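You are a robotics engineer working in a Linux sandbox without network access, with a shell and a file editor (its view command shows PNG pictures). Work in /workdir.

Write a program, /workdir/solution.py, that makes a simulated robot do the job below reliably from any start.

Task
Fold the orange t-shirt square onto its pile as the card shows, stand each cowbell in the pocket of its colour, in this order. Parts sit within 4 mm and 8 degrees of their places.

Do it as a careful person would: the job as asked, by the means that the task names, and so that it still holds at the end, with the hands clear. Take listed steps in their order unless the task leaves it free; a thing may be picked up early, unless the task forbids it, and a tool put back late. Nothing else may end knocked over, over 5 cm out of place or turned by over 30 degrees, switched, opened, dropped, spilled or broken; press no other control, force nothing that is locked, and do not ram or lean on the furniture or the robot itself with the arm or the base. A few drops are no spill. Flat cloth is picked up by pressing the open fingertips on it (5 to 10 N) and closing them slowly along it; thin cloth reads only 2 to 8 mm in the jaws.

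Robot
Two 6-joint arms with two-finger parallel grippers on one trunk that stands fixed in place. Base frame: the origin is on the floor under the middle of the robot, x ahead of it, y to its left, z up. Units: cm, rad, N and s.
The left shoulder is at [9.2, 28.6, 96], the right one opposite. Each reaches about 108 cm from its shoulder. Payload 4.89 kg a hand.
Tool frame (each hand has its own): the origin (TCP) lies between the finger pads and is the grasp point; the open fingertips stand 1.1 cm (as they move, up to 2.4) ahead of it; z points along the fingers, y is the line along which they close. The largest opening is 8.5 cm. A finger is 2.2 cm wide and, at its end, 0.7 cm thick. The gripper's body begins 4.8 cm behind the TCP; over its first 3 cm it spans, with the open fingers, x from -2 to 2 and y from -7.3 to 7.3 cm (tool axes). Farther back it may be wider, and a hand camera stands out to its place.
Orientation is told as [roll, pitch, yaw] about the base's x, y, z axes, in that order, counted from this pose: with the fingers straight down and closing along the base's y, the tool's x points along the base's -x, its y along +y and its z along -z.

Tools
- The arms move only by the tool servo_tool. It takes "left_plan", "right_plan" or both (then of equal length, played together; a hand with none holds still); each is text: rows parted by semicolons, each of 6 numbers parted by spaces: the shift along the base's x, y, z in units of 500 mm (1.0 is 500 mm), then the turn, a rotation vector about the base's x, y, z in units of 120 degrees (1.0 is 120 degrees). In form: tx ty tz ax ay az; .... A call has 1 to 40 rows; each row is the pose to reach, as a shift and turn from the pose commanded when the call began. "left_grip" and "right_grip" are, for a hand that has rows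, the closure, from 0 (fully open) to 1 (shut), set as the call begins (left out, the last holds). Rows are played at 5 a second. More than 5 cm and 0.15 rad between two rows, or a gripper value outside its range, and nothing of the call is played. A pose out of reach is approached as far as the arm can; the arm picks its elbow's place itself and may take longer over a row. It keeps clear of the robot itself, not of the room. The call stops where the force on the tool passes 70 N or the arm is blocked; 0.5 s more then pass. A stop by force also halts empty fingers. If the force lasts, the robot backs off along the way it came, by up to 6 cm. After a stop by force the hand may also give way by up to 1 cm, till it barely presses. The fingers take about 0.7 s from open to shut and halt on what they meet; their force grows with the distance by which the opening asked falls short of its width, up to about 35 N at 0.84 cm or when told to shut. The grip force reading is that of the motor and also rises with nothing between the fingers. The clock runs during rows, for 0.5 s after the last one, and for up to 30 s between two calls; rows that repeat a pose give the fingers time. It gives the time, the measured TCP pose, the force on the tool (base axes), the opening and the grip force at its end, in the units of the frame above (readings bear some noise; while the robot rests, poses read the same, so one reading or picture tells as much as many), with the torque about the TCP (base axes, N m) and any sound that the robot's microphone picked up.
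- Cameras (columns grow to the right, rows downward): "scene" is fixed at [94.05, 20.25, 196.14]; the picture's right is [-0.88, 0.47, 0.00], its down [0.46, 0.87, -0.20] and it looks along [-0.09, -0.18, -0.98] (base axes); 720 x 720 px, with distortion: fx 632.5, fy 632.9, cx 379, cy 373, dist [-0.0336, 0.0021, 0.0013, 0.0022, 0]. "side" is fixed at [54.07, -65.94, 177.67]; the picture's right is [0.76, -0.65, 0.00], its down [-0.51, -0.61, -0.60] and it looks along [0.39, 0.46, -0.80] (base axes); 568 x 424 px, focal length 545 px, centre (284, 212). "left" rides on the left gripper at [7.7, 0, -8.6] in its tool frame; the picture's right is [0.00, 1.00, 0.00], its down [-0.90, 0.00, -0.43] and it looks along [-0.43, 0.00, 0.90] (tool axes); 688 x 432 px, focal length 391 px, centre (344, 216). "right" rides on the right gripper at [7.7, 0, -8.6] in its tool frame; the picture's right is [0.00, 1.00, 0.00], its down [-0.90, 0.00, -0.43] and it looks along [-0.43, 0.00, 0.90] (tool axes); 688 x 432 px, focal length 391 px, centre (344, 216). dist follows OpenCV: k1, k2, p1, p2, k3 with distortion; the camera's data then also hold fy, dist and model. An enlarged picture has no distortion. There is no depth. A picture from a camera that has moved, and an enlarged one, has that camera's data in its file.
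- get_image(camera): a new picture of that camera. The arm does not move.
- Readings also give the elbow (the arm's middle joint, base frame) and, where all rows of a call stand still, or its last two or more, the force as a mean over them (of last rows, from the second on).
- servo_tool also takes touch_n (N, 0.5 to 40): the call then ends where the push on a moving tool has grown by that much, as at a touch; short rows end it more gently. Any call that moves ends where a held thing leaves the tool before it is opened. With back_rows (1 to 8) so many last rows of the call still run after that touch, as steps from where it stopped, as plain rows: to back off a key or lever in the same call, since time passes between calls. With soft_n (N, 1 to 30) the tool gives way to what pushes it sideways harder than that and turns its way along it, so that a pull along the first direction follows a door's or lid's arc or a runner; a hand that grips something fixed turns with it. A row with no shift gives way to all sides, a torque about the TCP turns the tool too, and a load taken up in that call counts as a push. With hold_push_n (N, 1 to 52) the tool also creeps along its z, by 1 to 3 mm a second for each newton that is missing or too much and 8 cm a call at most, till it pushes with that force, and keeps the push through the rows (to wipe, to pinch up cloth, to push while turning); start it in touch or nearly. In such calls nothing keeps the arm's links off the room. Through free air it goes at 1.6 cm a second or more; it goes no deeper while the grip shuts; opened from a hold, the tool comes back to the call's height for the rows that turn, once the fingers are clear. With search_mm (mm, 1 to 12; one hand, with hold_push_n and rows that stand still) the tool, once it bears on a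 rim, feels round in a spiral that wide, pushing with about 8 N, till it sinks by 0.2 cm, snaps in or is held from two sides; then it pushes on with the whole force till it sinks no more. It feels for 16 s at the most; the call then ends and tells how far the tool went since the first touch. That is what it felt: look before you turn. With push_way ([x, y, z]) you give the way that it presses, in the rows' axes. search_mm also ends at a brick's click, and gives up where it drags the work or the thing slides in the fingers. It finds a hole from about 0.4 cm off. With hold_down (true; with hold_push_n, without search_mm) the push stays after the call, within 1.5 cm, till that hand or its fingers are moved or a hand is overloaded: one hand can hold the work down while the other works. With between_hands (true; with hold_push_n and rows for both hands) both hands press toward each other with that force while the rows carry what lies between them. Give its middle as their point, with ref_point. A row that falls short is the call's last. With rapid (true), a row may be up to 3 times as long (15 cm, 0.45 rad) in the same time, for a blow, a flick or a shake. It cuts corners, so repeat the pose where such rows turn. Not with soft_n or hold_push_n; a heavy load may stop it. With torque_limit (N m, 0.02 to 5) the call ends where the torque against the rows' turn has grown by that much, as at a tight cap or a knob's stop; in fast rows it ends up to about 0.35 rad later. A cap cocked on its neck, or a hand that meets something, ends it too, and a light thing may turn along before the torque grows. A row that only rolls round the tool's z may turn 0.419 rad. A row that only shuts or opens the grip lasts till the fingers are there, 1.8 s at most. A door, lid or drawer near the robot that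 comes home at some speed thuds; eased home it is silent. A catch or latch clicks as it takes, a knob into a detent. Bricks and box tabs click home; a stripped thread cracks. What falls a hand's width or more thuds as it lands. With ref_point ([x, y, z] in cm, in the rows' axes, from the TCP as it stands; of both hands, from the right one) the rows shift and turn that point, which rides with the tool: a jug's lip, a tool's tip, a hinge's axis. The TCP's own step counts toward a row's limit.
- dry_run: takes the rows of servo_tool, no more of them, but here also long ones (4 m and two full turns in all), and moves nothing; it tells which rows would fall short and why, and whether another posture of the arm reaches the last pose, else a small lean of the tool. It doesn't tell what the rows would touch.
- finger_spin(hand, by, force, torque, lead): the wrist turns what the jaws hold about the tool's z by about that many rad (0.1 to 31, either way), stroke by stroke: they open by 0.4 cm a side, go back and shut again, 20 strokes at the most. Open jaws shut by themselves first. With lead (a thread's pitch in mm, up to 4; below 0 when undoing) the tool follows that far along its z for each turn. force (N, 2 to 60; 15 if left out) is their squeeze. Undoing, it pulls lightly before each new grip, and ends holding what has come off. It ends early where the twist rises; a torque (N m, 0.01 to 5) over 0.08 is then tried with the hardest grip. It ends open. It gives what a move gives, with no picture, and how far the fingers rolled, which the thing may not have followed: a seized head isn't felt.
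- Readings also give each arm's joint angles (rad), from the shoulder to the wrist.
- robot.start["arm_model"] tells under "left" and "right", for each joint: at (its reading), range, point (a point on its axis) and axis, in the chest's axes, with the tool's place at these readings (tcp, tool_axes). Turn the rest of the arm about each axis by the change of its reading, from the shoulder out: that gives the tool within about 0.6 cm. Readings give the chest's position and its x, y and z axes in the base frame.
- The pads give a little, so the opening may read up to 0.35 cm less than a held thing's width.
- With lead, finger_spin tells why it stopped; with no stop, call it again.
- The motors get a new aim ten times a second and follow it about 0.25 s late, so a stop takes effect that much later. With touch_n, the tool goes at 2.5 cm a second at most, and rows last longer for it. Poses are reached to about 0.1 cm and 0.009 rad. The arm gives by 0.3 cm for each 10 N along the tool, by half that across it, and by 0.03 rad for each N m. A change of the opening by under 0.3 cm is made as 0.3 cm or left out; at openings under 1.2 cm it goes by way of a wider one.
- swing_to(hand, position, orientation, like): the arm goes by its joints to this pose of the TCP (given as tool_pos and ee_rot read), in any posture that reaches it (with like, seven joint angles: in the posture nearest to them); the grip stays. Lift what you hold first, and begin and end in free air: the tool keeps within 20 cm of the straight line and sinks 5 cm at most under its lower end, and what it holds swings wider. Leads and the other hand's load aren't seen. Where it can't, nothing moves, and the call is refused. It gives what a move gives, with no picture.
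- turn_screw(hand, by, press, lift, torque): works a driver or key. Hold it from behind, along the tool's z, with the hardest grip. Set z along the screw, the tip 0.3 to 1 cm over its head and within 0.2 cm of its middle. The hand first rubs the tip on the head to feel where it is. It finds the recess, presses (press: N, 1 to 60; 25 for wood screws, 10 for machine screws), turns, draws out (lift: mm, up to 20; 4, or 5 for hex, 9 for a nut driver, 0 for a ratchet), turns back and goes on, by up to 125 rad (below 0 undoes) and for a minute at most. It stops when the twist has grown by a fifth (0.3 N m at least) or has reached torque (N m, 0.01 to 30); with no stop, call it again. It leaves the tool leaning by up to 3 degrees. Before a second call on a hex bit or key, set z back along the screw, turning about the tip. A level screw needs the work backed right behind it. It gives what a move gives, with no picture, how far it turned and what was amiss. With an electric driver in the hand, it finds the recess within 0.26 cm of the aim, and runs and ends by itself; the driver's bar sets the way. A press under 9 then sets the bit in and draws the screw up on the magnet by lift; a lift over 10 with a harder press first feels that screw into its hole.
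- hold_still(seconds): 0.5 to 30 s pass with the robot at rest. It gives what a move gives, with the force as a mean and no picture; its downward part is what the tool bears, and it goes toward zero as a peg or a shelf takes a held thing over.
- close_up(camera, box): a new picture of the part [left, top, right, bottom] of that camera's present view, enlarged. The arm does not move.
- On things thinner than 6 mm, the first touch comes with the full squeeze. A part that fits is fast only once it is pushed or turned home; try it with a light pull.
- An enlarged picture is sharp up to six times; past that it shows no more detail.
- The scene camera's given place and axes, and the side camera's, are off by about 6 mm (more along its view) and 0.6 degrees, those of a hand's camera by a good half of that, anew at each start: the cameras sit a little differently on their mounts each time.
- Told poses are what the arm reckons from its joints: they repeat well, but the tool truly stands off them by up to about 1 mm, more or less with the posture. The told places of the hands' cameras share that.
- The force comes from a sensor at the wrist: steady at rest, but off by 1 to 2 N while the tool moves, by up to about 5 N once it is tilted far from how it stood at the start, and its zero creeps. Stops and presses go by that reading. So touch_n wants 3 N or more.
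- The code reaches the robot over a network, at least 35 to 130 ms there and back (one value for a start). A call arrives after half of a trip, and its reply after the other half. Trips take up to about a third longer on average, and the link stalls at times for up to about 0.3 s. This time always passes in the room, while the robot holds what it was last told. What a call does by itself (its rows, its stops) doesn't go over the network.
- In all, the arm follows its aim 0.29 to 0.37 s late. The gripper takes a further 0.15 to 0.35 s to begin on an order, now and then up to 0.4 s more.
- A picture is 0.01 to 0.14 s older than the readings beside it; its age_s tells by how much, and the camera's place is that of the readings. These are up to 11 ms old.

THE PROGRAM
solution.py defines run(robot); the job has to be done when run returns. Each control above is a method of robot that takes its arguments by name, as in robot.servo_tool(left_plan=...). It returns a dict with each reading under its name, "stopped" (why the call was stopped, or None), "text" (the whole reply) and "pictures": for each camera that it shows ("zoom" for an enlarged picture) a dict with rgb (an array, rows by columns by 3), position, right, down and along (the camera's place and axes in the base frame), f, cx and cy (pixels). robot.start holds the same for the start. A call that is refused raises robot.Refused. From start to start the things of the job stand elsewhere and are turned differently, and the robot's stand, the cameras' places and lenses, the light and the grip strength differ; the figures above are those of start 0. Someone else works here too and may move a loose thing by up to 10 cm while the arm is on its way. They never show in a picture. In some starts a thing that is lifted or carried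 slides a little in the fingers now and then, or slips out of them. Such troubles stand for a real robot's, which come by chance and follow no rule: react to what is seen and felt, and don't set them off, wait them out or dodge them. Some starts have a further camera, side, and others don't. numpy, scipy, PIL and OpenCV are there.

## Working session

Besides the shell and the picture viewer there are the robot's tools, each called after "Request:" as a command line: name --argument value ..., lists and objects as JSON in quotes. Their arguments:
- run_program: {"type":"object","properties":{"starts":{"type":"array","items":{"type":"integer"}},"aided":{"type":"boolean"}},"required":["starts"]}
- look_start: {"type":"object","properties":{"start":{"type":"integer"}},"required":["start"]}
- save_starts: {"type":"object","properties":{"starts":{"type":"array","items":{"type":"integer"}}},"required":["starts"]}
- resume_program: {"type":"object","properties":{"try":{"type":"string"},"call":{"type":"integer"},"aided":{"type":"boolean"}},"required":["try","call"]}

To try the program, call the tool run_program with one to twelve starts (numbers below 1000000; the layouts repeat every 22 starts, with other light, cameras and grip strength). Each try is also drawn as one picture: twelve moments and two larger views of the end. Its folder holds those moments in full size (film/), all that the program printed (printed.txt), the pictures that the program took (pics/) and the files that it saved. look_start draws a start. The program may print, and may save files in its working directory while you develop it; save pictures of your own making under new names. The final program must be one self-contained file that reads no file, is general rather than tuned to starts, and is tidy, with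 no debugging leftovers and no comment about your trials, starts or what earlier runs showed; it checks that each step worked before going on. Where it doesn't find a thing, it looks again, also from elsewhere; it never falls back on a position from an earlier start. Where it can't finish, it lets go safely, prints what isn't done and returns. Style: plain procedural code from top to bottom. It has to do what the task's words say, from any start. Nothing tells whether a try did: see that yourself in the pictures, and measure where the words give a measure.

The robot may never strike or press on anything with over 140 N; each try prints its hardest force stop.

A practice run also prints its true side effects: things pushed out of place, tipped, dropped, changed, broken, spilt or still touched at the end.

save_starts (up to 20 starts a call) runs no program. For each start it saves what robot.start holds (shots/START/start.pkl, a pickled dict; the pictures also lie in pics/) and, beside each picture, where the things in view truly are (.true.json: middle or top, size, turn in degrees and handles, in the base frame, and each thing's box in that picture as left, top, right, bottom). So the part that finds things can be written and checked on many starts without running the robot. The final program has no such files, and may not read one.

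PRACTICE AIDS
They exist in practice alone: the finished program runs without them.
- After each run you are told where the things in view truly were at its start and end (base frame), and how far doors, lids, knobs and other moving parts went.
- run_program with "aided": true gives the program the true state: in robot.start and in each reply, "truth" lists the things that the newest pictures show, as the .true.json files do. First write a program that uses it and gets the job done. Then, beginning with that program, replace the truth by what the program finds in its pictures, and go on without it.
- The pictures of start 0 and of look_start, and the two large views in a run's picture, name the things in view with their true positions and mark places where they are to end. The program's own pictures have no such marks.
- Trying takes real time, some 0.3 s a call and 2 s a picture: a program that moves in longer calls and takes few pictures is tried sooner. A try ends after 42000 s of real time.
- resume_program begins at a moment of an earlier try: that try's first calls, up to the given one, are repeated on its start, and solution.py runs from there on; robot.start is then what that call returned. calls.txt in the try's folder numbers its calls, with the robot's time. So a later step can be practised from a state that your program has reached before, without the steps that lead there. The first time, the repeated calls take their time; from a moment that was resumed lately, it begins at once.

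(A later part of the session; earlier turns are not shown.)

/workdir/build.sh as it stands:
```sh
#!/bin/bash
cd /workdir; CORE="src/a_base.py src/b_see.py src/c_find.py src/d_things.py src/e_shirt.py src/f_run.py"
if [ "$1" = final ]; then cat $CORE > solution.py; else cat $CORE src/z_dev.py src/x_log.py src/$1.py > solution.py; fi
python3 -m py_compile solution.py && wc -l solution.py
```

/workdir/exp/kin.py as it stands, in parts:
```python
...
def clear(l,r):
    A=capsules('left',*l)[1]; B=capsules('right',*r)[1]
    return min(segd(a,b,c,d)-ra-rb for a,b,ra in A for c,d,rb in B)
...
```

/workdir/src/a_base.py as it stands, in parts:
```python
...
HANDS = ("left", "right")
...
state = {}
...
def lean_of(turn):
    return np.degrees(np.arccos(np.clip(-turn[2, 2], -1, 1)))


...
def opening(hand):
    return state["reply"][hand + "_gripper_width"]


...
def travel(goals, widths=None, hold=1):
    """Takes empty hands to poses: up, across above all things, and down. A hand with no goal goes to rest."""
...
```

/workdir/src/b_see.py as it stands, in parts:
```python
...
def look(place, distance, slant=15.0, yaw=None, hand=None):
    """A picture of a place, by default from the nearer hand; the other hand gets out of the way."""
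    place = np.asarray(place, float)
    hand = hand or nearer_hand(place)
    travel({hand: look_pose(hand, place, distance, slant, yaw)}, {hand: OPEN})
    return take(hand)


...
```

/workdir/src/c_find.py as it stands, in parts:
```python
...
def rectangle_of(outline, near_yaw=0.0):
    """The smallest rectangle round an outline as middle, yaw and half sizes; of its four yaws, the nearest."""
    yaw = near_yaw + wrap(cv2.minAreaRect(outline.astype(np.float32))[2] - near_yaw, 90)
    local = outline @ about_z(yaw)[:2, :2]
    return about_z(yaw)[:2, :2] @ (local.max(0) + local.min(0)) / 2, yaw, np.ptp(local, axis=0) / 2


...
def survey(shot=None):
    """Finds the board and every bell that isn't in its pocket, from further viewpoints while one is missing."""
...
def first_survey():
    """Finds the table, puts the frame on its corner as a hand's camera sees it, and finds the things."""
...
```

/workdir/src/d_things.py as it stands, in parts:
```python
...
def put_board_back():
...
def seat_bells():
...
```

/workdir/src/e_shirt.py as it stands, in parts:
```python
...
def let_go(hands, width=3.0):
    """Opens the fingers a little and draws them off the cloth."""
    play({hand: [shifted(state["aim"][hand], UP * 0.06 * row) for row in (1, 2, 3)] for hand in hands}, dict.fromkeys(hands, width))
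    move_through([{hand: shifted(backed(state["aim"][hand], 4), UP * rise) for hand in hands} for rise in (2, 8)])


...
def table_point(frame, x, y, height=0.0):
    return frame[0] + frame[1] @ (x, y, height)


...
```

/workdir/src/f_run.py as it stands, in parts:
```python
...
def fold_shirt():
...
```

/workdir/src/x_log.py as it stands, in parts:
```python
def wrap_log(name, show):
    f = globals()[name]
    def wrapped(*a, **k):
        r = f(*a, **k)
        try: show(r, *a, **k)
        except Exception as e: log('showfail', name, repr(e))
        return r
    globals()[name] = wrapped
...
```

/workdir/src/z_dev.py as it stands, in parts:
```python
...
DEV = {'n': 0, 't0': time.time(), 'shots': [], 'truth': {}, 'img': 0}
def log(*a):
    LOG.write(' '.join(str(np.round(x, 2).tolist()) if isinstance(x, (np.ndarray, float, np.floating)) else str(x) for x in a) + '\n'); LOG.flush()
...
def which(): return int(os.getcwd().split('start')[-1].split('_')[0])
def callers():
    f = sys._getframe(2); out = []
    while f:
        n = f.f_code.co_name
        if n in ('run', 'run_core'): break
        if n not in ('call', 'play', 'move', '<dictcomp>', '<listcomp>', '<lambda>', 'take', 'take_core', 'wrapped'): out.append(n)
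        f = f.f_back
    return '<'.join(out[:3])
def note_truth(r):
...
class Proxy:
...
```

```bash
cd /workdir && cat src/z_dev.py src/x_log.py src/x_full.py src/x_bells.py; cat rows.py
```

```text
# ================================================================ dev only
import os, sys, time, pickle, traceback, builtins
LOG = open('log.txt', 'a')
DEV = {'n': 0, 't0': time.time(), 'shots': [], 'truth': {}, 'img': 0}
def log(*a):
    LOG.write(' '.join(str(np.round(x, 2).tolist()) if isinstance(x, (np.ndarray, float, np.floating)) else str(x) for x in a) + '\n'); LOG.flush()
def print(*a):
    log('PRINT', *a); builtins.print(*a)
def which(): return int(os.getcwd().split('start')[-1].split('_')[0])
def callers():
    f = sys._getframe(2); out = []
    while f:
        n = f.f_code.co_name
        if n in ('run', 'run_core'): break
        if n not in ('call', 'play', 'move', '<dictcomp>', '<listcomp>', '<lambda>', 'take', 'take_core', 'wrapped'): out.append(n)
        f = f.f_back
    return '<'.join(out[:3])
def note_truth(r):
    t = r.get('truth')
    if t:
        if isinstance(t, dict): t = t['things']
        DEV['last_truth'] = t
        for x in t:
            n = x['name']
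            if 'folded' in n: n = 'pile%d' % (x['centre'][2] > 76)
            DEV['truth'][n] = x
def tf(p): return (state['axes'].T @ (np.array([p[0], p[1], p[2] if len(p) > 2 else 74.]) - state['origin']))
def true(name):
    t = DEV['truth'][name]; return tf(t['centre']), t.get('yaw', 0) - bearing(state['axes'][:, 0]), t.get('tilt', 0)
class Proxy:
    def __init__(s, r): s.r = r; s.start = r.start; s.Refused = r.Refused; note_truth(r.start)
    def __getattr__(s, name):
        def call(**k):
            r = getattr(s.r, name)(**k); DEV['n'] += 1; note_truth(r)
            if name in ('servo_tool', 'hold_still'):
                keep = state['reply']; state['reply'] = r
                hs = [h for h in HANDS if h + '_plan' in k] or HANDS
                extra = [l[:140] for l in r['text'].splitlines() if any(w in l for w in ('reach', 'clear', 'short', 'sound', 'body', 'heard'))]
                log('%03d' % DEV['n'], callers(), 't=%.1f' % r['time'], 'real=%d' % (time.time() - DEV['t0']), ('STOP ' + str(r['stopped'])[:50]) if r['stopped'] else '', extra or '',
                    *['| %s %s F%s w%.2f g%.0f' % (h[0], np.round(tips_of(measured(h), min(8.5, max(0, opening(h)))), 1).tolist(), np.round(r[h + '_contact_force'], 1).tolist(), opening(h), r[h + '_finger_force']) for h in hs])
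                state['reply'] = keep
            return r
        return call
take_core = take
def take(camera, *a, **k):
    shot = take_core(camera, *a, **k); DEV['shot'] = shot
    DEV['shots'].append(dict(n=DEV['n'], by=callers(), tag=DEV.get('tag'), shot={k: v for k, v in shot.items() if k != 'rgb'}, truth=dict(DEV['truth']), origin=state['origin'], axes=state['axes'],
                             tint=dict(state['tint']), mount=dict(state['mount']), reply={k: v for k, v in state['reply'].items() if k not in ('pictures', 'truth', 'text')}))
    pickle.dump(DEV['shots'], open('shots.pkl', 'wb'))
    return shot
def draw(name, view, marks=(), lines=()):
    o = view['rgb'].copy(); p0 = view['places'][0, 0]; sc = view['scale']
    P = lambda q: (int(round((q[1] - p0[1]) * sc)), int(round((q[0] - p0[0]) * sc)))
    for L in lines:
        cv2.polylines(o, [np.array([P(q) for q in L], np.int32)], True, (0, 255, 0), 1)
    for q in marks: cv2.circle(o, P(q), 3, (255, 0, 255), -1)
    o = np.ascontiguousarray(o[::-1, ::-1]); H, W = o.shape[:2]
    for g in range(-150, 100, 5):
        u, v = W - 1 - P((g, g))[0], H - 1 - P((g, g))[1]
        cv2.line(o, (u, H - 7), (u, H), (255, 255, 255), 1); cv2.line(o, (0, v), (7, v), (255, 255, 255), 1)
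        if g % 10 == 0: cv2.putText(o, str(g), (u - 10, H - 10), 0, 0.35, (255, 255, 255), 1); cv2.putText(o, str(g), (9, v + 4), 0, 0.35, (255, 255, 255), 1)
    DEV['img'] += 1; cv2.imwrite('s%02d_%s.jpg' % (DEV['img'], name), o[..., ::-1])

def wrap_log(name, show):
    f = globals()[name]
    def wrapped(*a, **k):
        r = f(*a, **k)
        try: show(r, *a, **k)
        except Exception as e: log('showfail', name, repr(e))
        return r
    globals()[name] = wrapped
def tb(c):
    try: return true(c + ' cowbell')
    except KeyError: return np.full(3, np.nan), 0, 0
wrap_log('survey', lambda r, *a: log('SURVEY board', state['board'][0], state['board'][1], *['%s%s%s' % (c[:3], np.round(bell_place(p), 1).tolist(), '' if stands(p) else ' LYING') for c, p in state['bells'].items()], 'seated', len(state['seated'])))
wrap_log('choose_workplace', lambda r: log('WORKPLACE', r[0], r[1], 'base y', r[0] + state['origin'][1], 'pile', *state['pile']))
wrap_log('carry_bell', lambda r, c, *a, **k: log('CARRIED', c, r, k))
wrap_log('lower_bell', lambda r, *a: log('LOWER', r))
wrap_log('pick_bell', lambda r, c, g: log('PICK', c, None if r is None else (r[0], round(lean_of(r[1][1])), r[2], np.round(bell_place(r[3]), 1).tolist())))
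def show_held(r, shot, hand, exp):
    c = min(COLOURS, key=lambda c: np.linalg.norm(tb(c)[0] - r[0] - 2.9 * UP)); t = tb(c); R = measured(hand)[1]
    log('HELD', c, 'fit-exp', (r[0] - exp[0]) @ R, 'swing', np.degrees(Rotation.from_matrix(R.T @ r[1] @ exp[1].T @ R).as_rotvec()[1]), 'true-exp', (t[0] - exp[0] - 2.9 * exp[1][:, 2]) @ R, 'tilt', t[2],
        'true-fit', (t[0] - r[0] - 2.9 * r[1][:, 2]) @ R, 'board true-fit', (true('prize board')[0][:2] - state['board'][0]) @ R[:2] if 'prize board' in DEV['truth'] else '')
wrap_log('held_bell', show_held)
wrap_log('check_pockets', lambda r: log('CHECK', r, sorted(state['seated'])))

def shirt_truth():
    t = DEV['truth'].get('orange t-shirt')
    return '' if t is None else str({k: np.round(tf(v) if np.ndim(v) == 1 and len(v) == 3 and k != 'size' else [tf(q) for q in v] if np.ndim(v) == 2 else v, 1).tolist() for k, v in t.items() if k not in ('name', 'box') and not isinstance(v, (str, dict))})
def pile_truth():
    return ' '.join('%s %s %.0f' % (n, np.round(true(n)[0], 1).tolist(), wrap(true(n)[1] + 90, 180)) for n in ('pile0', 'pile1') if n in DEV['truth'])
pinch_core = pinch
def pinch(grasps, *a, **k):
    DEV['shots'][-1].setdefault('marks', []).extend([(h, g[0], g[1], g[2]) for h, g in grasps.items()]); pickle.dump(DEV['shots'], open('shots.pkl', 'wb'))
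    r = pinch_core(grasps, *a, **k); log('PINCH', callers(), r, *['%s %s w%.2f' % (h[0], np.round(g[0], 1).tolist(), opening(h)) for h, g in grasps.items()]); return r
def keep_outline(r, *a, **k):
    DEV['shots'][-1]['outline'] = r; DEV['shots'][-1]['args'] = a[1:]; pickle.dump(DEV['shots'], open('shots.pkl', 'wb'))
wrap_log('shirt_outline', keep_outline)
wrap_log('look_at_shirt', lambda r, *a, **k: log('SHIRT', callers(), 'x', r[:, 0].min(), r[:, 0].max(), 'y', r[:, 1].min(), r[:, 1].max(), 'area', cv2.contourArea(r.astype(np.float32)), 'rect', *rectangle_of(r)))
wrap_log('find_pile', lambda r: log('PILE', *state['pile'], pile_truth()))
wrap_log('turn_folded_shirt', lambda r, p: log('TURN', *p, '->', *r))
wrap_log('overhang', lambda r: log('OVERHANG', r, pile_truth(), shirt_truth()))

draw_core = draw_onto_pile
def draw_onto_pile(packet):
    rise, tilt = [(9, 40), (11, 45), (7, 30)][which() // 22 % 3]
    log('DRAW', *packet, rise, tilt); return draw_core(packet, rise, tilt)
def run(robot):
    robot = Proxy(robot); state.clear(); state.update(robot=robot, reply=robot.start, tint={}, mount={}, bells={}, seated=set())
    try:
        first_survey()
        try: fold_shirt()
        except Trouble:
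            log(traceback.format_exc()); let_go(HANDS); look((18, -55), 54, 12, 0.0); travel({}); return
        survey(); put_board_back(); seat_bells(); travel({})
    except Exception: log(traceback.format_exc())
def body():
    first_survey()
    line, front = choose_workplace()
    clear_area((np.array([14, line - 2]), 0.0, np.array([24, 27.5])))
    log('CLEARED'); take('scene')
    put_board_back()
    seat_bells()
    travel({})
def run(robot):
    robot = Proxy(robot); state.clear(); state.update(robot=robot, reply=robot.start, tint={}, mount={}, bells={}, seated=set())
    try: body()
    except Exception: log(traceback.format_exc())
"""montage of cloth stages: python3 rows.py 'runpattern' [scale] -> tmp/a.jpg"""
from dl import *
G=core('a_base.py','b_see.py','c_find.py'); g=type('g',(),G); st=G['state']
def setup2(s):
    st.clear(); st.update(origin=s['origin'],axes=s['axes'],reply=s['reply'],tint=dict(s['tint']),mount=dict(s['mount'])); g.set_frame(s['origin'][:2],g.bearing(s['axes'][:,0])); return s['shot']
def centre(sh):
    d=sh['along']+(-0.19)*sh['down']*1.0; d=sh['along']*np.cos(.148)-sh['down']*np.sin(.148); return (sh['position']-d*sh['position'][2]/d[2])[:2]
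def cell(s,half=27,sc=4,h=None,mid=None):
    sh=setup2(s); a=s.get('args'); o=s.get('outline')
    if mid is None: mid=(o.max(0)+o.min(0))/2 if o is not None else centre(sh)
    if h is None: h=a[2] if a else 4.1
    v=g.plan_view(sh,mid,half,h,sc); im=v['rgb'].copy(); p0=v['places'][0,0]
    P=lambda q:np.round((np.asarray(q)[...,1::-1]-p0[::-1])*sc).astype(np.int32)
    if o is not None and OUT: cv2.polylines(im,[P(o)],True,(0,255,0),1)
    for hand,p,R,w in s.get('marks',[]):
        y=R[:2,1]/np.linalg.norm(R[:2,1]); cv2.line(im,tuple(P(p-y*w/2).tolist()),tuple(P(p+y*w/2).tolist()),(255,0,255) if hand=='left' else (0,0,255),2)
    for n,c in (('pile0',(0,0,255)),('pile1',(0,255,255))):
        if n in s['truth'] and o is None:
            t=tru(s,n); cv2.polylines(im,[P(g.box(t[0][:2],t[1]+90,np.array([10.95,9.1]),0))],True,c,1)
    return label(im[::-1,::-1],'%d/%d %d %s'%(s['start'],s['start']%22,s['n'],s['by'].split('<')[1 if s['by'].startswith('look<') and not s['by'].startswith('look<look') else -1][:12]))
OUT='-n' not in sys.argv
if __name__=='__main__':
    A=[a for a in sys.argv[1:] if a[0]!='-']; sc=float(A[1]) if len(A)>1 else 4; only=A[2].split(',') if len(A)>2 else None; half=float(A[3]) if len(A)>3 else 27; rows={}
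    for s in shots(A[0]):
        by=s['by']
        if (only and any(w in by for w in only)) or (not only and ('outline' in s or any(w in by for w in('overhang','find_pile')) or by=='look')): rows.setdefault(s['dir'],[]).append(cell(s,half,sc))
    if only: out=tile([c for r in rows.values() for c in r],int(A[4]) if len(A)>4 else 6)
    else:
        n=max(map(len,rows.values())); out=tile([c for r in rows.values() for c in r+[r[0]*0]*(n-len(r))],n)
    save('/workdir/tmp/a.jpg',out)
```

```bash
cd /workdir && cat mock2.py | head -150; cat dl.py
```

```text
"""offline audit with idealised perception: python3 mock2.py [-v] [-b] starts"""
import sys,os,time,traceback,numpy as np,cv2
from mock import Mock,K,R0,Rot
from dev_util import load,tile,save
PARTS='a_base b_see c_find d_things e_shirt f_run'.split()
if '-d' in sys.argv: PARTS+=['z_dev','x_log','x_full']; os.makedirs('/workdir/tmp/mock_start5',exist_ok=True); os.chdir('/workdir/tmp/mock_start5'); open('log.txt','w')
def dense(P): 
    P=np.array(P+P[:1],float); r=np.concatenate([[0],np.cumsum(np.linalg.norm(np.diff(P,axis=0),axis=1))]); t=np.arange(0,r[-1],.15); return np.stack([np.interp(t,r,P[:,i]) for i in(0,1)],1)
def go(k,verbose,bells_only):
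    G={}; exec(compile(''.join(open('/workdir/src/%s.py'%p).read() for p in PARTS),'core','exec'),G); st=G['state']; m=Mock(k); T=m.T; g=type('g',(),G)
    W={}; ev=[]
    def tf(n): t=T[n]; return (st['axes'].T@(np.array(t['centre'])-st['origin']))[:2],t['yaw']-g.bearing(st['axes'][:,0]) if 'yaw' in t else 0
    def init():
        if W: return
        W['board']=tf('prize board'); W['home']=W['board']; W['bells']={c:g.bell_pose(*tf(c+' cowbell')) for c in g.COLOURS}; W['bells0']=dict(W['bells']); W['heap']=tf('orange t-shirt')[0]; W['held']=None; W['stage']=0
        PILES={0:(19,-99,14),3:(15,-98,-7),4:(21,-101,-2),5:(15,-97,9),6:(18,-92,10),7:(18,-95,-10),9:(18,-100,0),13:(22,-89,20),14:(20,-85,5),15:(18,-102,0),16:(20,-88,0),17:(20,-95,0),19:(18,-94,0),21:(18,-91,0)}
        n=[n for n in T if 'folded' in n]; W['pile']=(tf(n[0])[0],g.wrap(tf(n[0])[1]+90,180),np.array([10.9,9.1])) if n else (np.array(PILES[k%22][:2],float),PILES[k%22][2],np.array([10.9,9.1]))
    def inview(sh,p): uv=g.pixels(sh,np.array([*p,2.])); return 15<uv[0]<673 and 15<uv[1]<(420 if abs(uv[0]-344)<110 else 265)
    def spot_board(sh): init(); return W['board'] if inview(sh,W['board'][0]) else None
    def near(p): return min(W['bells'],key=lambda c:np.linalg.norm(g.bell_place(W['bells'][c])-p))
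    G.update(note_mount=lambda *a:None,table_edge=(lambda f:lambda v,a:f(v,a) if 'left' not in st['tint'] and 'right' not in st['tint'] else (0.,0.))(G['table_edge']),spot_board=spot_board,fit_board=lambda *a:W['board'],pocket_colours=lambda *a:list(g.COLOURS),
      spot_bell=lambda sh,c,*a:(1,W['bells'][c]) if inview(sh,g.bell_place(W['bells'][c])) else (0,None),spot_bell_on_board=lambda *a:(0,None),fit_bell=lambda sh,p,*a:(1,W['bells'][near(p)]),bell_colour=lambda sh,pose:near(g.bell_place(pose)),held_bell=lambda sh,h,e:e,
      pile_rectangle=lambda *a:W['pile'],overhang=lambda *a:np.zeros(4))
    nt=G['note_tint']; G['note_tint']=lambda sh,*a:nt(sh,*a) if sh['camera']=='scene' else st['tint'].update({sh['camera']:0})
    circle=lambda c,r:np.array([c+r*g.heading(a) for a in range(0,360,4)])
    G['cloth_bodies']=lambda sh:[dense(g.box(*W['pile'],0)[:,:2].tolist()),circle(W['heap'],9)]
    th={0:0,3:4,4:41,8:26,10:-2,11:-5,13:9,14:37,16:10,18:38,19:15,21:20}.get(k%22,20)
    G['heap_ends']=lambda o:(W['heap']+12*g.heading(90+th),W['heap']+11*g.heading(th-83))
    def shirt(sh,middle,half,h):
        s=W['stage']
        if s==0: return circle(W['heap'],10)
        fr,F=W['line']; tb=lambda P:P@fr[1][:2,:2].T+fr[0][:2]
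        if s==1: return tb(dense([(4,15.5),(21,16),(22,22),(28,17),(32,7),(34,6),(33,0),(34,-6),(32,-7),(28,-17),(22,-22),(21,-16),(4,-16.5)]))
        if s==2: return tb(dense([(0,22),(25,22),(25.5,-2),(30,-2),(33.5,-9),(23,-18),(14,-21),(2,-21),(0,-18)])+(F,0))
        if s==3: return tb(dense([(0,22),(17.5,22),(17.5,-18),(14,-21),(3,-21),(0,-18)])+(F,0))
        if s==4: return tb(dense([(0,22),(18.5,22),(18.5,0),(0,0)])+(F,0))
        return dense(g.box(*W['turned'],np.array([11,9.2]),0)[:,:2].tolist())
    G['shirt_outline']=shirt
    def after(name,fn):
        f=G[name]
        def w(*a,**kw): r=f(*a,**kw); fn(r,*a); return r
        G[name]=w
    for i,n in enumerate(['spread_shirt','lay_face_down','fold_far_side','fold_in_half']): after(n,lambda r,*a,i=i:W.update(stage=i+1))
    after('turn_folded_shirt',lambda r,*a:(W.update(stage=5,turned=r),ev.append('start %s yaw %.0f (pile %.0f, %.0f cm)'%(np.round(r[0]).tolist(),r[1],W['pile'][1],np.linalg.norm(r[0]-W['pile'][0])))))
    after('choose_workplace',lambda r:(W.update(line=r),ev.append('line %.1f m%d front %.1f'%(r[0][0][1],np.linalg.det(r[0][1]),r[1]))))
    after('clear_area',lambda r,*a:W.update(cleared=(W['board'],dict(W['bells'])),area=a[0]))
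    after('carry_bell',lambda r,c,*a:ev.append(c[:2]+('' if r else '!')))
    after('slide_board',lambda r,goal:ev.append('board'))
    after('pinch_poses',lambda r,gr,w:ev.append('P'+'/'.join('%s%d'%(h[0],g.lean_of(x[1]))+('>%d,%d'%(g.lean_of(r[h][1]),g.wrap(g.bearing(r[h][1][:,1])-g.bearing(x[1][:,1]))) if g.angle_between(x,r[h])>1 else '') for h,x in gr.items())))
    sp=G['slide_pile']
    def sp2(goal,h):
        if np.linalg.norm(goal-W['pile'][0])>=2: ev.append('PILE%s'%np.round(goal-W['pile'][0]).tolist()); W['pile']=(goal,*W['pile'][1:])
        return sp(goal,h)
    G['slide_pile']=sp2
    servo=m.servo_tool
    def pose(h): p,R=m.P[h]; return st['axes'].T@(p-st['origin']),st['axes'].T@R@R0
    def servo2(**kw):
        before={h:pose(h) for h in m.P}; w0=dict(m.w); servo(**kw); stopped=None
        for h in m.P:
            H=W.get('held')
            if H and H[0]==h:
                if m.w[h]>H[2]+.2 and h+'_grip' in kw: W['held']=None
                else:
                    m.w[h]=H[2]
                    if H[1]=='board':
                        b=g.carried((np.array([*W['board'][0],0]),g.about_z(W['board'][1])),before[h],pose(h)); W['board']=(b[0][:2],W['board'][1]+g.wrap(g.bearing(b[1][:,0])-W['board'][1]))
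                    else:
                        b=g.carried(W['bells'][H[1]],before[h],pose(h)); fl=1.8 if g.to_rectangle(b[0][:2],*W['board'],g.BOARD_HALF)<0 else 0
                        if b[0][2]<fl-.01: m.P[h]=(m.P[h][0]+[0,0,fl-b[0][2]],m.P[h][1]); b=g.shifted(b,g.UP*(fl-b[0][2])); stopped='touch'
                        W['bells'][H[1]]=b
            elif W and m.w[h]<w0[h]-.5:
                p=pose(h)[0]; c=near(p[:2]); caller=[f.name for f in traceback.extract_stack()]
                if 'pick_bell' in caller and p[2]<7: W['held']=(h,c,2.0 if w0[h]<5 else 3.0); m.w[h]=W['held'][2]
                elif 'slide_board' in caller and p[2]<4: W['held']=(h,'board',6.5); m.w[h]=6.5
        return m.rep(stopped=stopped,**{h+'_contact_force':[0,0,7. if g.tips_of(pose(h))[2]<1.5 else 0] for h in m.P})
    m.servo_tool=servo2
    if bells_only:
        for n in('spread_shirt','lay_face_down','fold_far_side','fold_in_half','put_on_pile'): G[n]=lambda *a:st.pop('heap',0)
    t=time.time(); err=''
    G['print']=lambda *a:ev.append('PRINT '+' '.join(map(str,a)))
    try: G['run'](m)
    except Exception as e: err=repr(e) if isinstance(e,G['Trouble']) else traceback.format_exc()[-700:]
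    print('== %d sim %.0f s, %d calls, cpu %.0f:'%(k,m.t,m.n,time.time()-t),' '.join(ev),err)
    for i in m.issues[:(99 if verbose else 5)]: print('     ',i[:150])
    im=np.full((240,400,3),60,np.uint8); P=lambda q:(np.stack([10-np.asarray(q)[...,1],72-np.asarray(q)[...,0]],-1)*3).astype(np.int32)
    poly=lambda q,c:cv2.polylines(im,[P(q)],True,c,1)
    poly(g.box((34,-61),0,(34,61),0),(200,200,200)); poly(g.box(*W['pile'],0),(255,128,0)); poly(circle(W['heap'],10),(255,128,0)); poly(g.box(*W['home'],g.BOARD_HALF,0),(120,120,120))
    if 'area' in W: poly(g.box(*W['area'],0),(0,200,0))
    b,bs=W.get('cleared',(W['board'],W['bells'])); poly(g.box(*b,g.BOARD_HALF,0),(255,255,0))
    for c in bs: poly(circle(g.bell_place(bs[c]),1.7),(255,255,255)); poly([g.bell_place(bs[c]),g.bell_place(W['bells0'][c])],(120,120,255))
    if 'turned' in W: poly(g.box(*W['turned'],(11,9),0),(255,0,255))
    cv2.putText(im,str(k),(5,15),0,.5,(255,255,0)); return im
if __name__=='__main__':
    A=sys.argv[1:]; save('/workdir/tmp/a.jpg',tile([go(int(k),'-v' in A,'-b' in A) for k in A if k[0]!='-'],5))
import sys,glob,pickle,numpy as np,cv2,os
sys.path.insert(0,'/workdir')
from dev_util import tile,save
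def core(*parts):
    G={}; exec(compile(''.join(open('/workdir/src/'+p).read() for p in parts),'core','exec'),G); return G
def shots(pat,tag=None,by=None):
    for d in sorted(glob.glob('/workdir/runs/'+pat)):
        if not os.path.exists(d+'/shots.pkl'): continue
        files=[f for f in sorted(glob.glob(d+'/pics/*.png'),key=lambda f:int(os.path.basename(f).split('_')[0])) if not os.path.basename(f).startswith('000_')]
        for i,s in enumerate(pickle.load(open(d+'/shots.pkl','rb'))):
            if tag and not (s['tag'] or '').startswith(tag): continue
            if by and by not in s['by']: continue
            f=files[i:i+1]
            if not f: continue
            s['shot']['rgb']=cv2.imread(f[0])[...,::-1].copy(); s['dir']=d; s['start']=int(d.split('start')[-1].split('_')[0]); s['file']=f[0]
            yield s
def tru(s,name):
    t=s['truth'][name]; return s['axes'].T@(np.array(t['centre'])-s['origin']),t.get('yaw',0)-np.degrees(np.arctan2(s['axes'][1,0],s['axes'][0,0])),t.get('tilt',0)
def label(im,t): im=np.ascontiguousarray(im); cv2.putText(im,str(t),(3,13),0,.45,(255,255,0),1); return im
def setup(G,s,cal={}):
    """put the core's state to that of a saved shot; returns the shot, calibrated"""
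    st=G['state']; st.clear(); h=s['shot']['camera']
    st.update(origin=s['origin'],axes=s['axes'],reply=s['reply'],tint=dict(s['tint']),mount=dict(s['mount']))
    G['set_frame'](s['origin'][:2],G['bearing'](s['axes'][:,0]))
    pic=dict(s['shot']); pic['position']=s['axes']@pic['position']+s['origin']
    for n in('right','down','along'): pic[n]=s['axes']@pic[n]
    if h!='scene' and h not in s['mount']:
        k=(s['dir'],h)
        if k not in cal:
            sv=[x for x in shots(os.path.basename(s['dir'])) if x['shot']['camera']==h]; sv=sv[-1] if s['start']%22==16 and h=='left' else sv[0]
            p2=dict(sv['shot'])
            for n in('right','down','along'): p2[n]=sv['axes']@p2[n]
            st['reply']=sv['reply']; G['note_mount'](h,p2); G['note_tint'](sv['shot'],(30,-60),(28,58)); cal[k]=(st['mount'][h],st['tint'][h]); st['reply']=s['reply']
        st['mount'][h],st['tint'][h]=cal[k]
    return G['in_table_frame'](pic,h)
```

```bash
cd /workdir && python3 - <<'E'
import re
s=open('src/z_dev.py').read()
s=s.replace("('call', 'play', 'move', '<dictcomp>',","('call', 'play', 'move', 'move_through', '<genexpr>', '<dictcomp>',")
s=s.replace("""            r = getattr(s.r, name)(**k); DEV['n'] += 1; note_truth(r)""","""            try: r = getattr(s.r, name)(**k)
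            except s.r.Refused as e:
                log('REFUSED', callers(), str(e)[:300])
                if 'push_way' not in k: raise
                del k['push_way']; r = getattr(s.r, name)(**k)
            DEV['n'] += 1; note_truth(r)""")
open('src/z_dev.py','w').write(s)
s=open('src/x_log.py').read()
s=s.replace("log('WORKPLACE', r[0], r[1], 'base y', r[0] + state['origin'][1], 'pile', *state['pile'])","log('WORKPLACE', r[0][0][1], np.linalg.det(r[0][1]), r[1], 'pile', *state['pile'], TUNE)")
a=s.index("pinch_core = pinch"); b=s.index("def keep_outline")
s=s[:a]+'''def keep_marks(r, grasps, widths):
    if DEV['shots']: DEV['shots'][-1].setdefault('marks', []).extend([(h, np.array(grasps[h][0])[:2], r[h][1], widths[h]) for h in r]); pickle.dump(DEV['shots'], open('shots.pkl', 'wb'))
wrap_log('pinch_poses', keep_marks)
wrap_log('pinch', lambda r, grasps, widths: log('PINCH', callers(), r, *['%s %s lean %.0f w%.2f' % (h[0], np.round(g[0], 1).tolist(), lean_of(state['aim'][h][1]), opening(h)) for h, g in grasps.items()]))
'''+s[b:]
s=s.replace("cv2.contourArea(r.astype(np.float32)), 'rect', *rectangle_of(r)))","cv2.contourArea(r.astype(np.float32)), 'rect', *rectangle_of(r), 'TRUE', shirt_size()))")
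s=s.replace("def pile_truth():","""def shirt_size():
    t = DEV['truth'].get('orange t-shirt')
    return '' if t is None else str(t.get('size'))
def pile_truth():""")
s=s.replace("wrap_log('find_pile', lambda r: log(","wrap_log('find_pile', lambda r, *a: log(")
s=s.replace("lambda r, p: log('TURN', *p, '->', *r))","lambda r, p, l: log('TURN', *p, '->', *r))")
s+="""wrap_log('slide_pile', lambda r, goal, h: log('SLIDEPILE', goal, *state['pile'], pile_truth()))
wrap_log('draw_onto_pile', lambda r, p: log('DRAW', *p, r))
wrap_log('nudge', lambda r, *a: log('NUDGE', *a))
"""
open('src/x_log.py','w').write(s)
open('src/x_full.py','w').write('''
VAR = {}
def peek(place, yaw, hand=None, distance=36, slant=58):
    DEV['tag'] = 'peek'
    try: look(place, distance, slant, yaw, hand)
    except Trouble: log('peek failed')
    DEV['tag'] = None
def after(name, fn):
    f = globals()[name]
    def wrapped(*a): r = f(*a); fn(r, *a); return r
    globals()[name] = wrapped
after('fold_far_side', lambda r, frame: np.linalg.det(frame[1]) > 0 and peek(table_point(frame, 12, -6)[:2], 0.0, 'right'))
after('fold_in_half', lambda r, frame: np.linalg.det(frame[1]) > 0 and peek(table_point(frame, 12, 10)[:2], 0.0))
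after('put_on_pile', lambda r, frame: peek(state['pile'][0], None, 'right', 34, 50))
def run(robot):
    robot = Proxy(robot); state.clear(); state.update(robot=robot, reply=robot.start, tint={}, mount={}, bells={}, seated=set())
    TUNE.update(VAR.get(which(), {}))
    try:
        first_survey()
        try: fold_shirt()
        except Trouble:
            log(traceback.format_exc()); let_go(HANDS); look((18, -55), 54, 12, 0.0); travel({}); return
        survey(); put_board_back(); seat_bells(); travel({})
    except Exception: log(traceback.format_exc())
''')
E
python3 mock2.py -d 5; tail -5 tmp/mock_start5/log.txt | cut -c1-200; grep -c showfail tmp/mock_start5/log.txt;  grep showfail tmp/mock_start5/log.txt | sort | uniq -c; python3 mock2.py -d 13;  grep -E 'showfail|Trace|Error' tmp/mock_start5/log.txt | sort | uniq -c; grep -E 'PINCH|SHIRT|SLIDEP|TURN|DRAW|WORKP' tmp/mock_start5/log.txt | cut -c1-220
```

```text
== 5 sim 306 s, 290 calls, cpu 6: line -58.3 m1 front 2.6 si re Pl15/r15 Pl32/r12 Pl0/r0 Pl10>7,0/r38 start [16.0, -71.0] yaw -15 (pile 9, 26 cm) Pr0 go si re gr bl 
158 travel<look<survey t=301.2 real=5   | l [9.4, -24.0, 42.2] F[0, 0, 0] w8.50 g0 | r [-4.0, -110.6, 28.3] F[0, 0, 0] w8.50 g0
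SURVEY board [10.23, -19.32] 1.0 gol[10.4, -30.1] blu[10.0, -8.5] gre[10.1, -13.9] sil[10.3, -24.7] red[10.2, -19.3] seated 5
160 travel<look<check_pockets t=303.4 real=5   | l [10.0, -19.3, 22.9] F[0, 0, 0] w8.50 g0 | r [-4.0, -110.6, 28.3] F[0, 0, 0] w8.50 g0
CHECK True ['blue', 'gold', 'green', 'red', 'silver']
162 travel t=305.6 real=5   | l [-4.0, -8.3, 28.3] F[0, 0, 0] w8.50 g0 | r [-4.0, -110.6, 28.3] F[0, 0, 0] w8.50 g0
0
== 13 sim 458 s, 417 calls, cpu 9: line -41.7 m-1 front 1.8 re gr bl go board Pl15/r15>10,0 Pr32/l12 Pr0/l0 Pr38/l10>7,0 PILE[-4.0, 18.0] start [15.0, -45.0] yaw -9 (pile 20, 27 cm) Pr0 PILE[4.0, -18.0] board go si re gr bl 
      133 move_through:254<draw_cloth:1245<spread_shirt:1354<w:41 ['left trunk 32']
WORKPLACE -41.72 -1.0 1.8 pile [22.0, -89.0] 20.0 [10.9, 9.1] {'shoulder': 16.5, 'flap': 4.6, 'hem flap': 4.9, 'sleeve yaw': 90, 'rise': 7.0, 'tilt': 30, 'pull': 0.6}
PINCH spread_shirt<w<fold_shirt True l [20.5, -58.6, 0.1] lean 15 w0.30 r [27.7, -77.0, 0.2] lean 11 w0.30
SHIRT lay_face_down<w<fold_shirt x 4.0 33.99 y -21.94 21.99 area 932.0 rect [19.0, 0.03] 0.0 [15.0, 21.97] TRUE None
PINCH lay_face_down<w<fold_shirt True r [5.5, -56.4, 0.0] lean 33 w0.30 l [26.4, -58.3, -0.0] lean 12 w0.30
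SHIRT fold_far_side<w<fold_shirt x 1.8 35.29 y -21.0 22.0 area 1134.99 rect [18.54, 0.5] 0.0 [16.74, 21.5] TRUE None
PINCH fold_far_side<w<fold_shirt True r [26.1, -62.4, 0.0] lean 0 w0.30 l [34.3, -32.9, -0.0] lean 0 w0.30
SHIRT fold_in_half<w<fold_shirt x 1.8 19.3 y -21.0 22.0 area 742.74 rect [10.55, 0.5] 0.0 [8.75, 21.5] TRUE None
PINCH fold_in_half<w<fold_shirt True r [4.4, -22.1, 0.1] lean 39 w0.30 l [17.4, -22.6, 0.1] lean 7 w0.30
SHIRT folded_shirt<put_on_pile<fold_shirt x 1.8 20.3 y -63.72 -41.72 area 406.99 rect [11.05, -52.72] 0.0 [9.25, 11.0] TRUE None
SLIDEPILE [18.1, -71.33] [18.1, -71.33] 20 [10.9, 9.1] 
TURN [11.05, -52.72] -90.0 [11.0, 9.25] -> [15.05, -44.72] -8.84
SHIRT folded_shirt<put_on_pile<fold_shirt x 2.77 27.33 y -55.5 -33.96 area 404.79 rect [15.05, -44.72] -8.84 [11.0, 9.2] TRUE None
PINCH draw_onto_pile<put_on_pile<fold_shirt True r [13.9, -52.1, 0.6] lean 0 w0.30
DRAW [15.05, -44.72] -8.84 [11.0, 9.2] True
SLIDEPILE [22.0, -89.0] [22.0, -89.0] 20 [10.9, 9.1] 
```

```bash
cd /workdir && python3 - <<'E'
s=open('src/x_full.py').read()
s=s.replace("VAR = {}","""A, B, C = {'shoulder': 15, 'flap': 3.5}, {}, {'shoulder': 17.5, 'flap': 5.05}
def V(base, yaw, rise, tilt): return dict(base, **{'sleeve yaw': yaw, 'rise': rise, 'tilt': tilt})
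VAR = {1584: V(B, 90, 7, 30), 1585: V(A, 90, 5.5, 30), 1588: V(C, 90, 4.5, 25), 1589: V(B, 45, 5.5, 35), 1591: V(A, 45, 4.5, 30), 1592: V(B, 90, 5.5, 30),
       1593: V(C, 45, 7, 35), 1602: V(C, 90, 5.5, 25), 1604: V(B, 90, 4.5, 35), 1587: V(B, 90, 5.5, 30), 1597: V(B, 90, 5.5, 30), 1601: V(B, 90, 5.5, 30)}""")
open('src/x_full.py','w').write(s)
E
./build.sh x_full
```

```text
1796 solution.py
```

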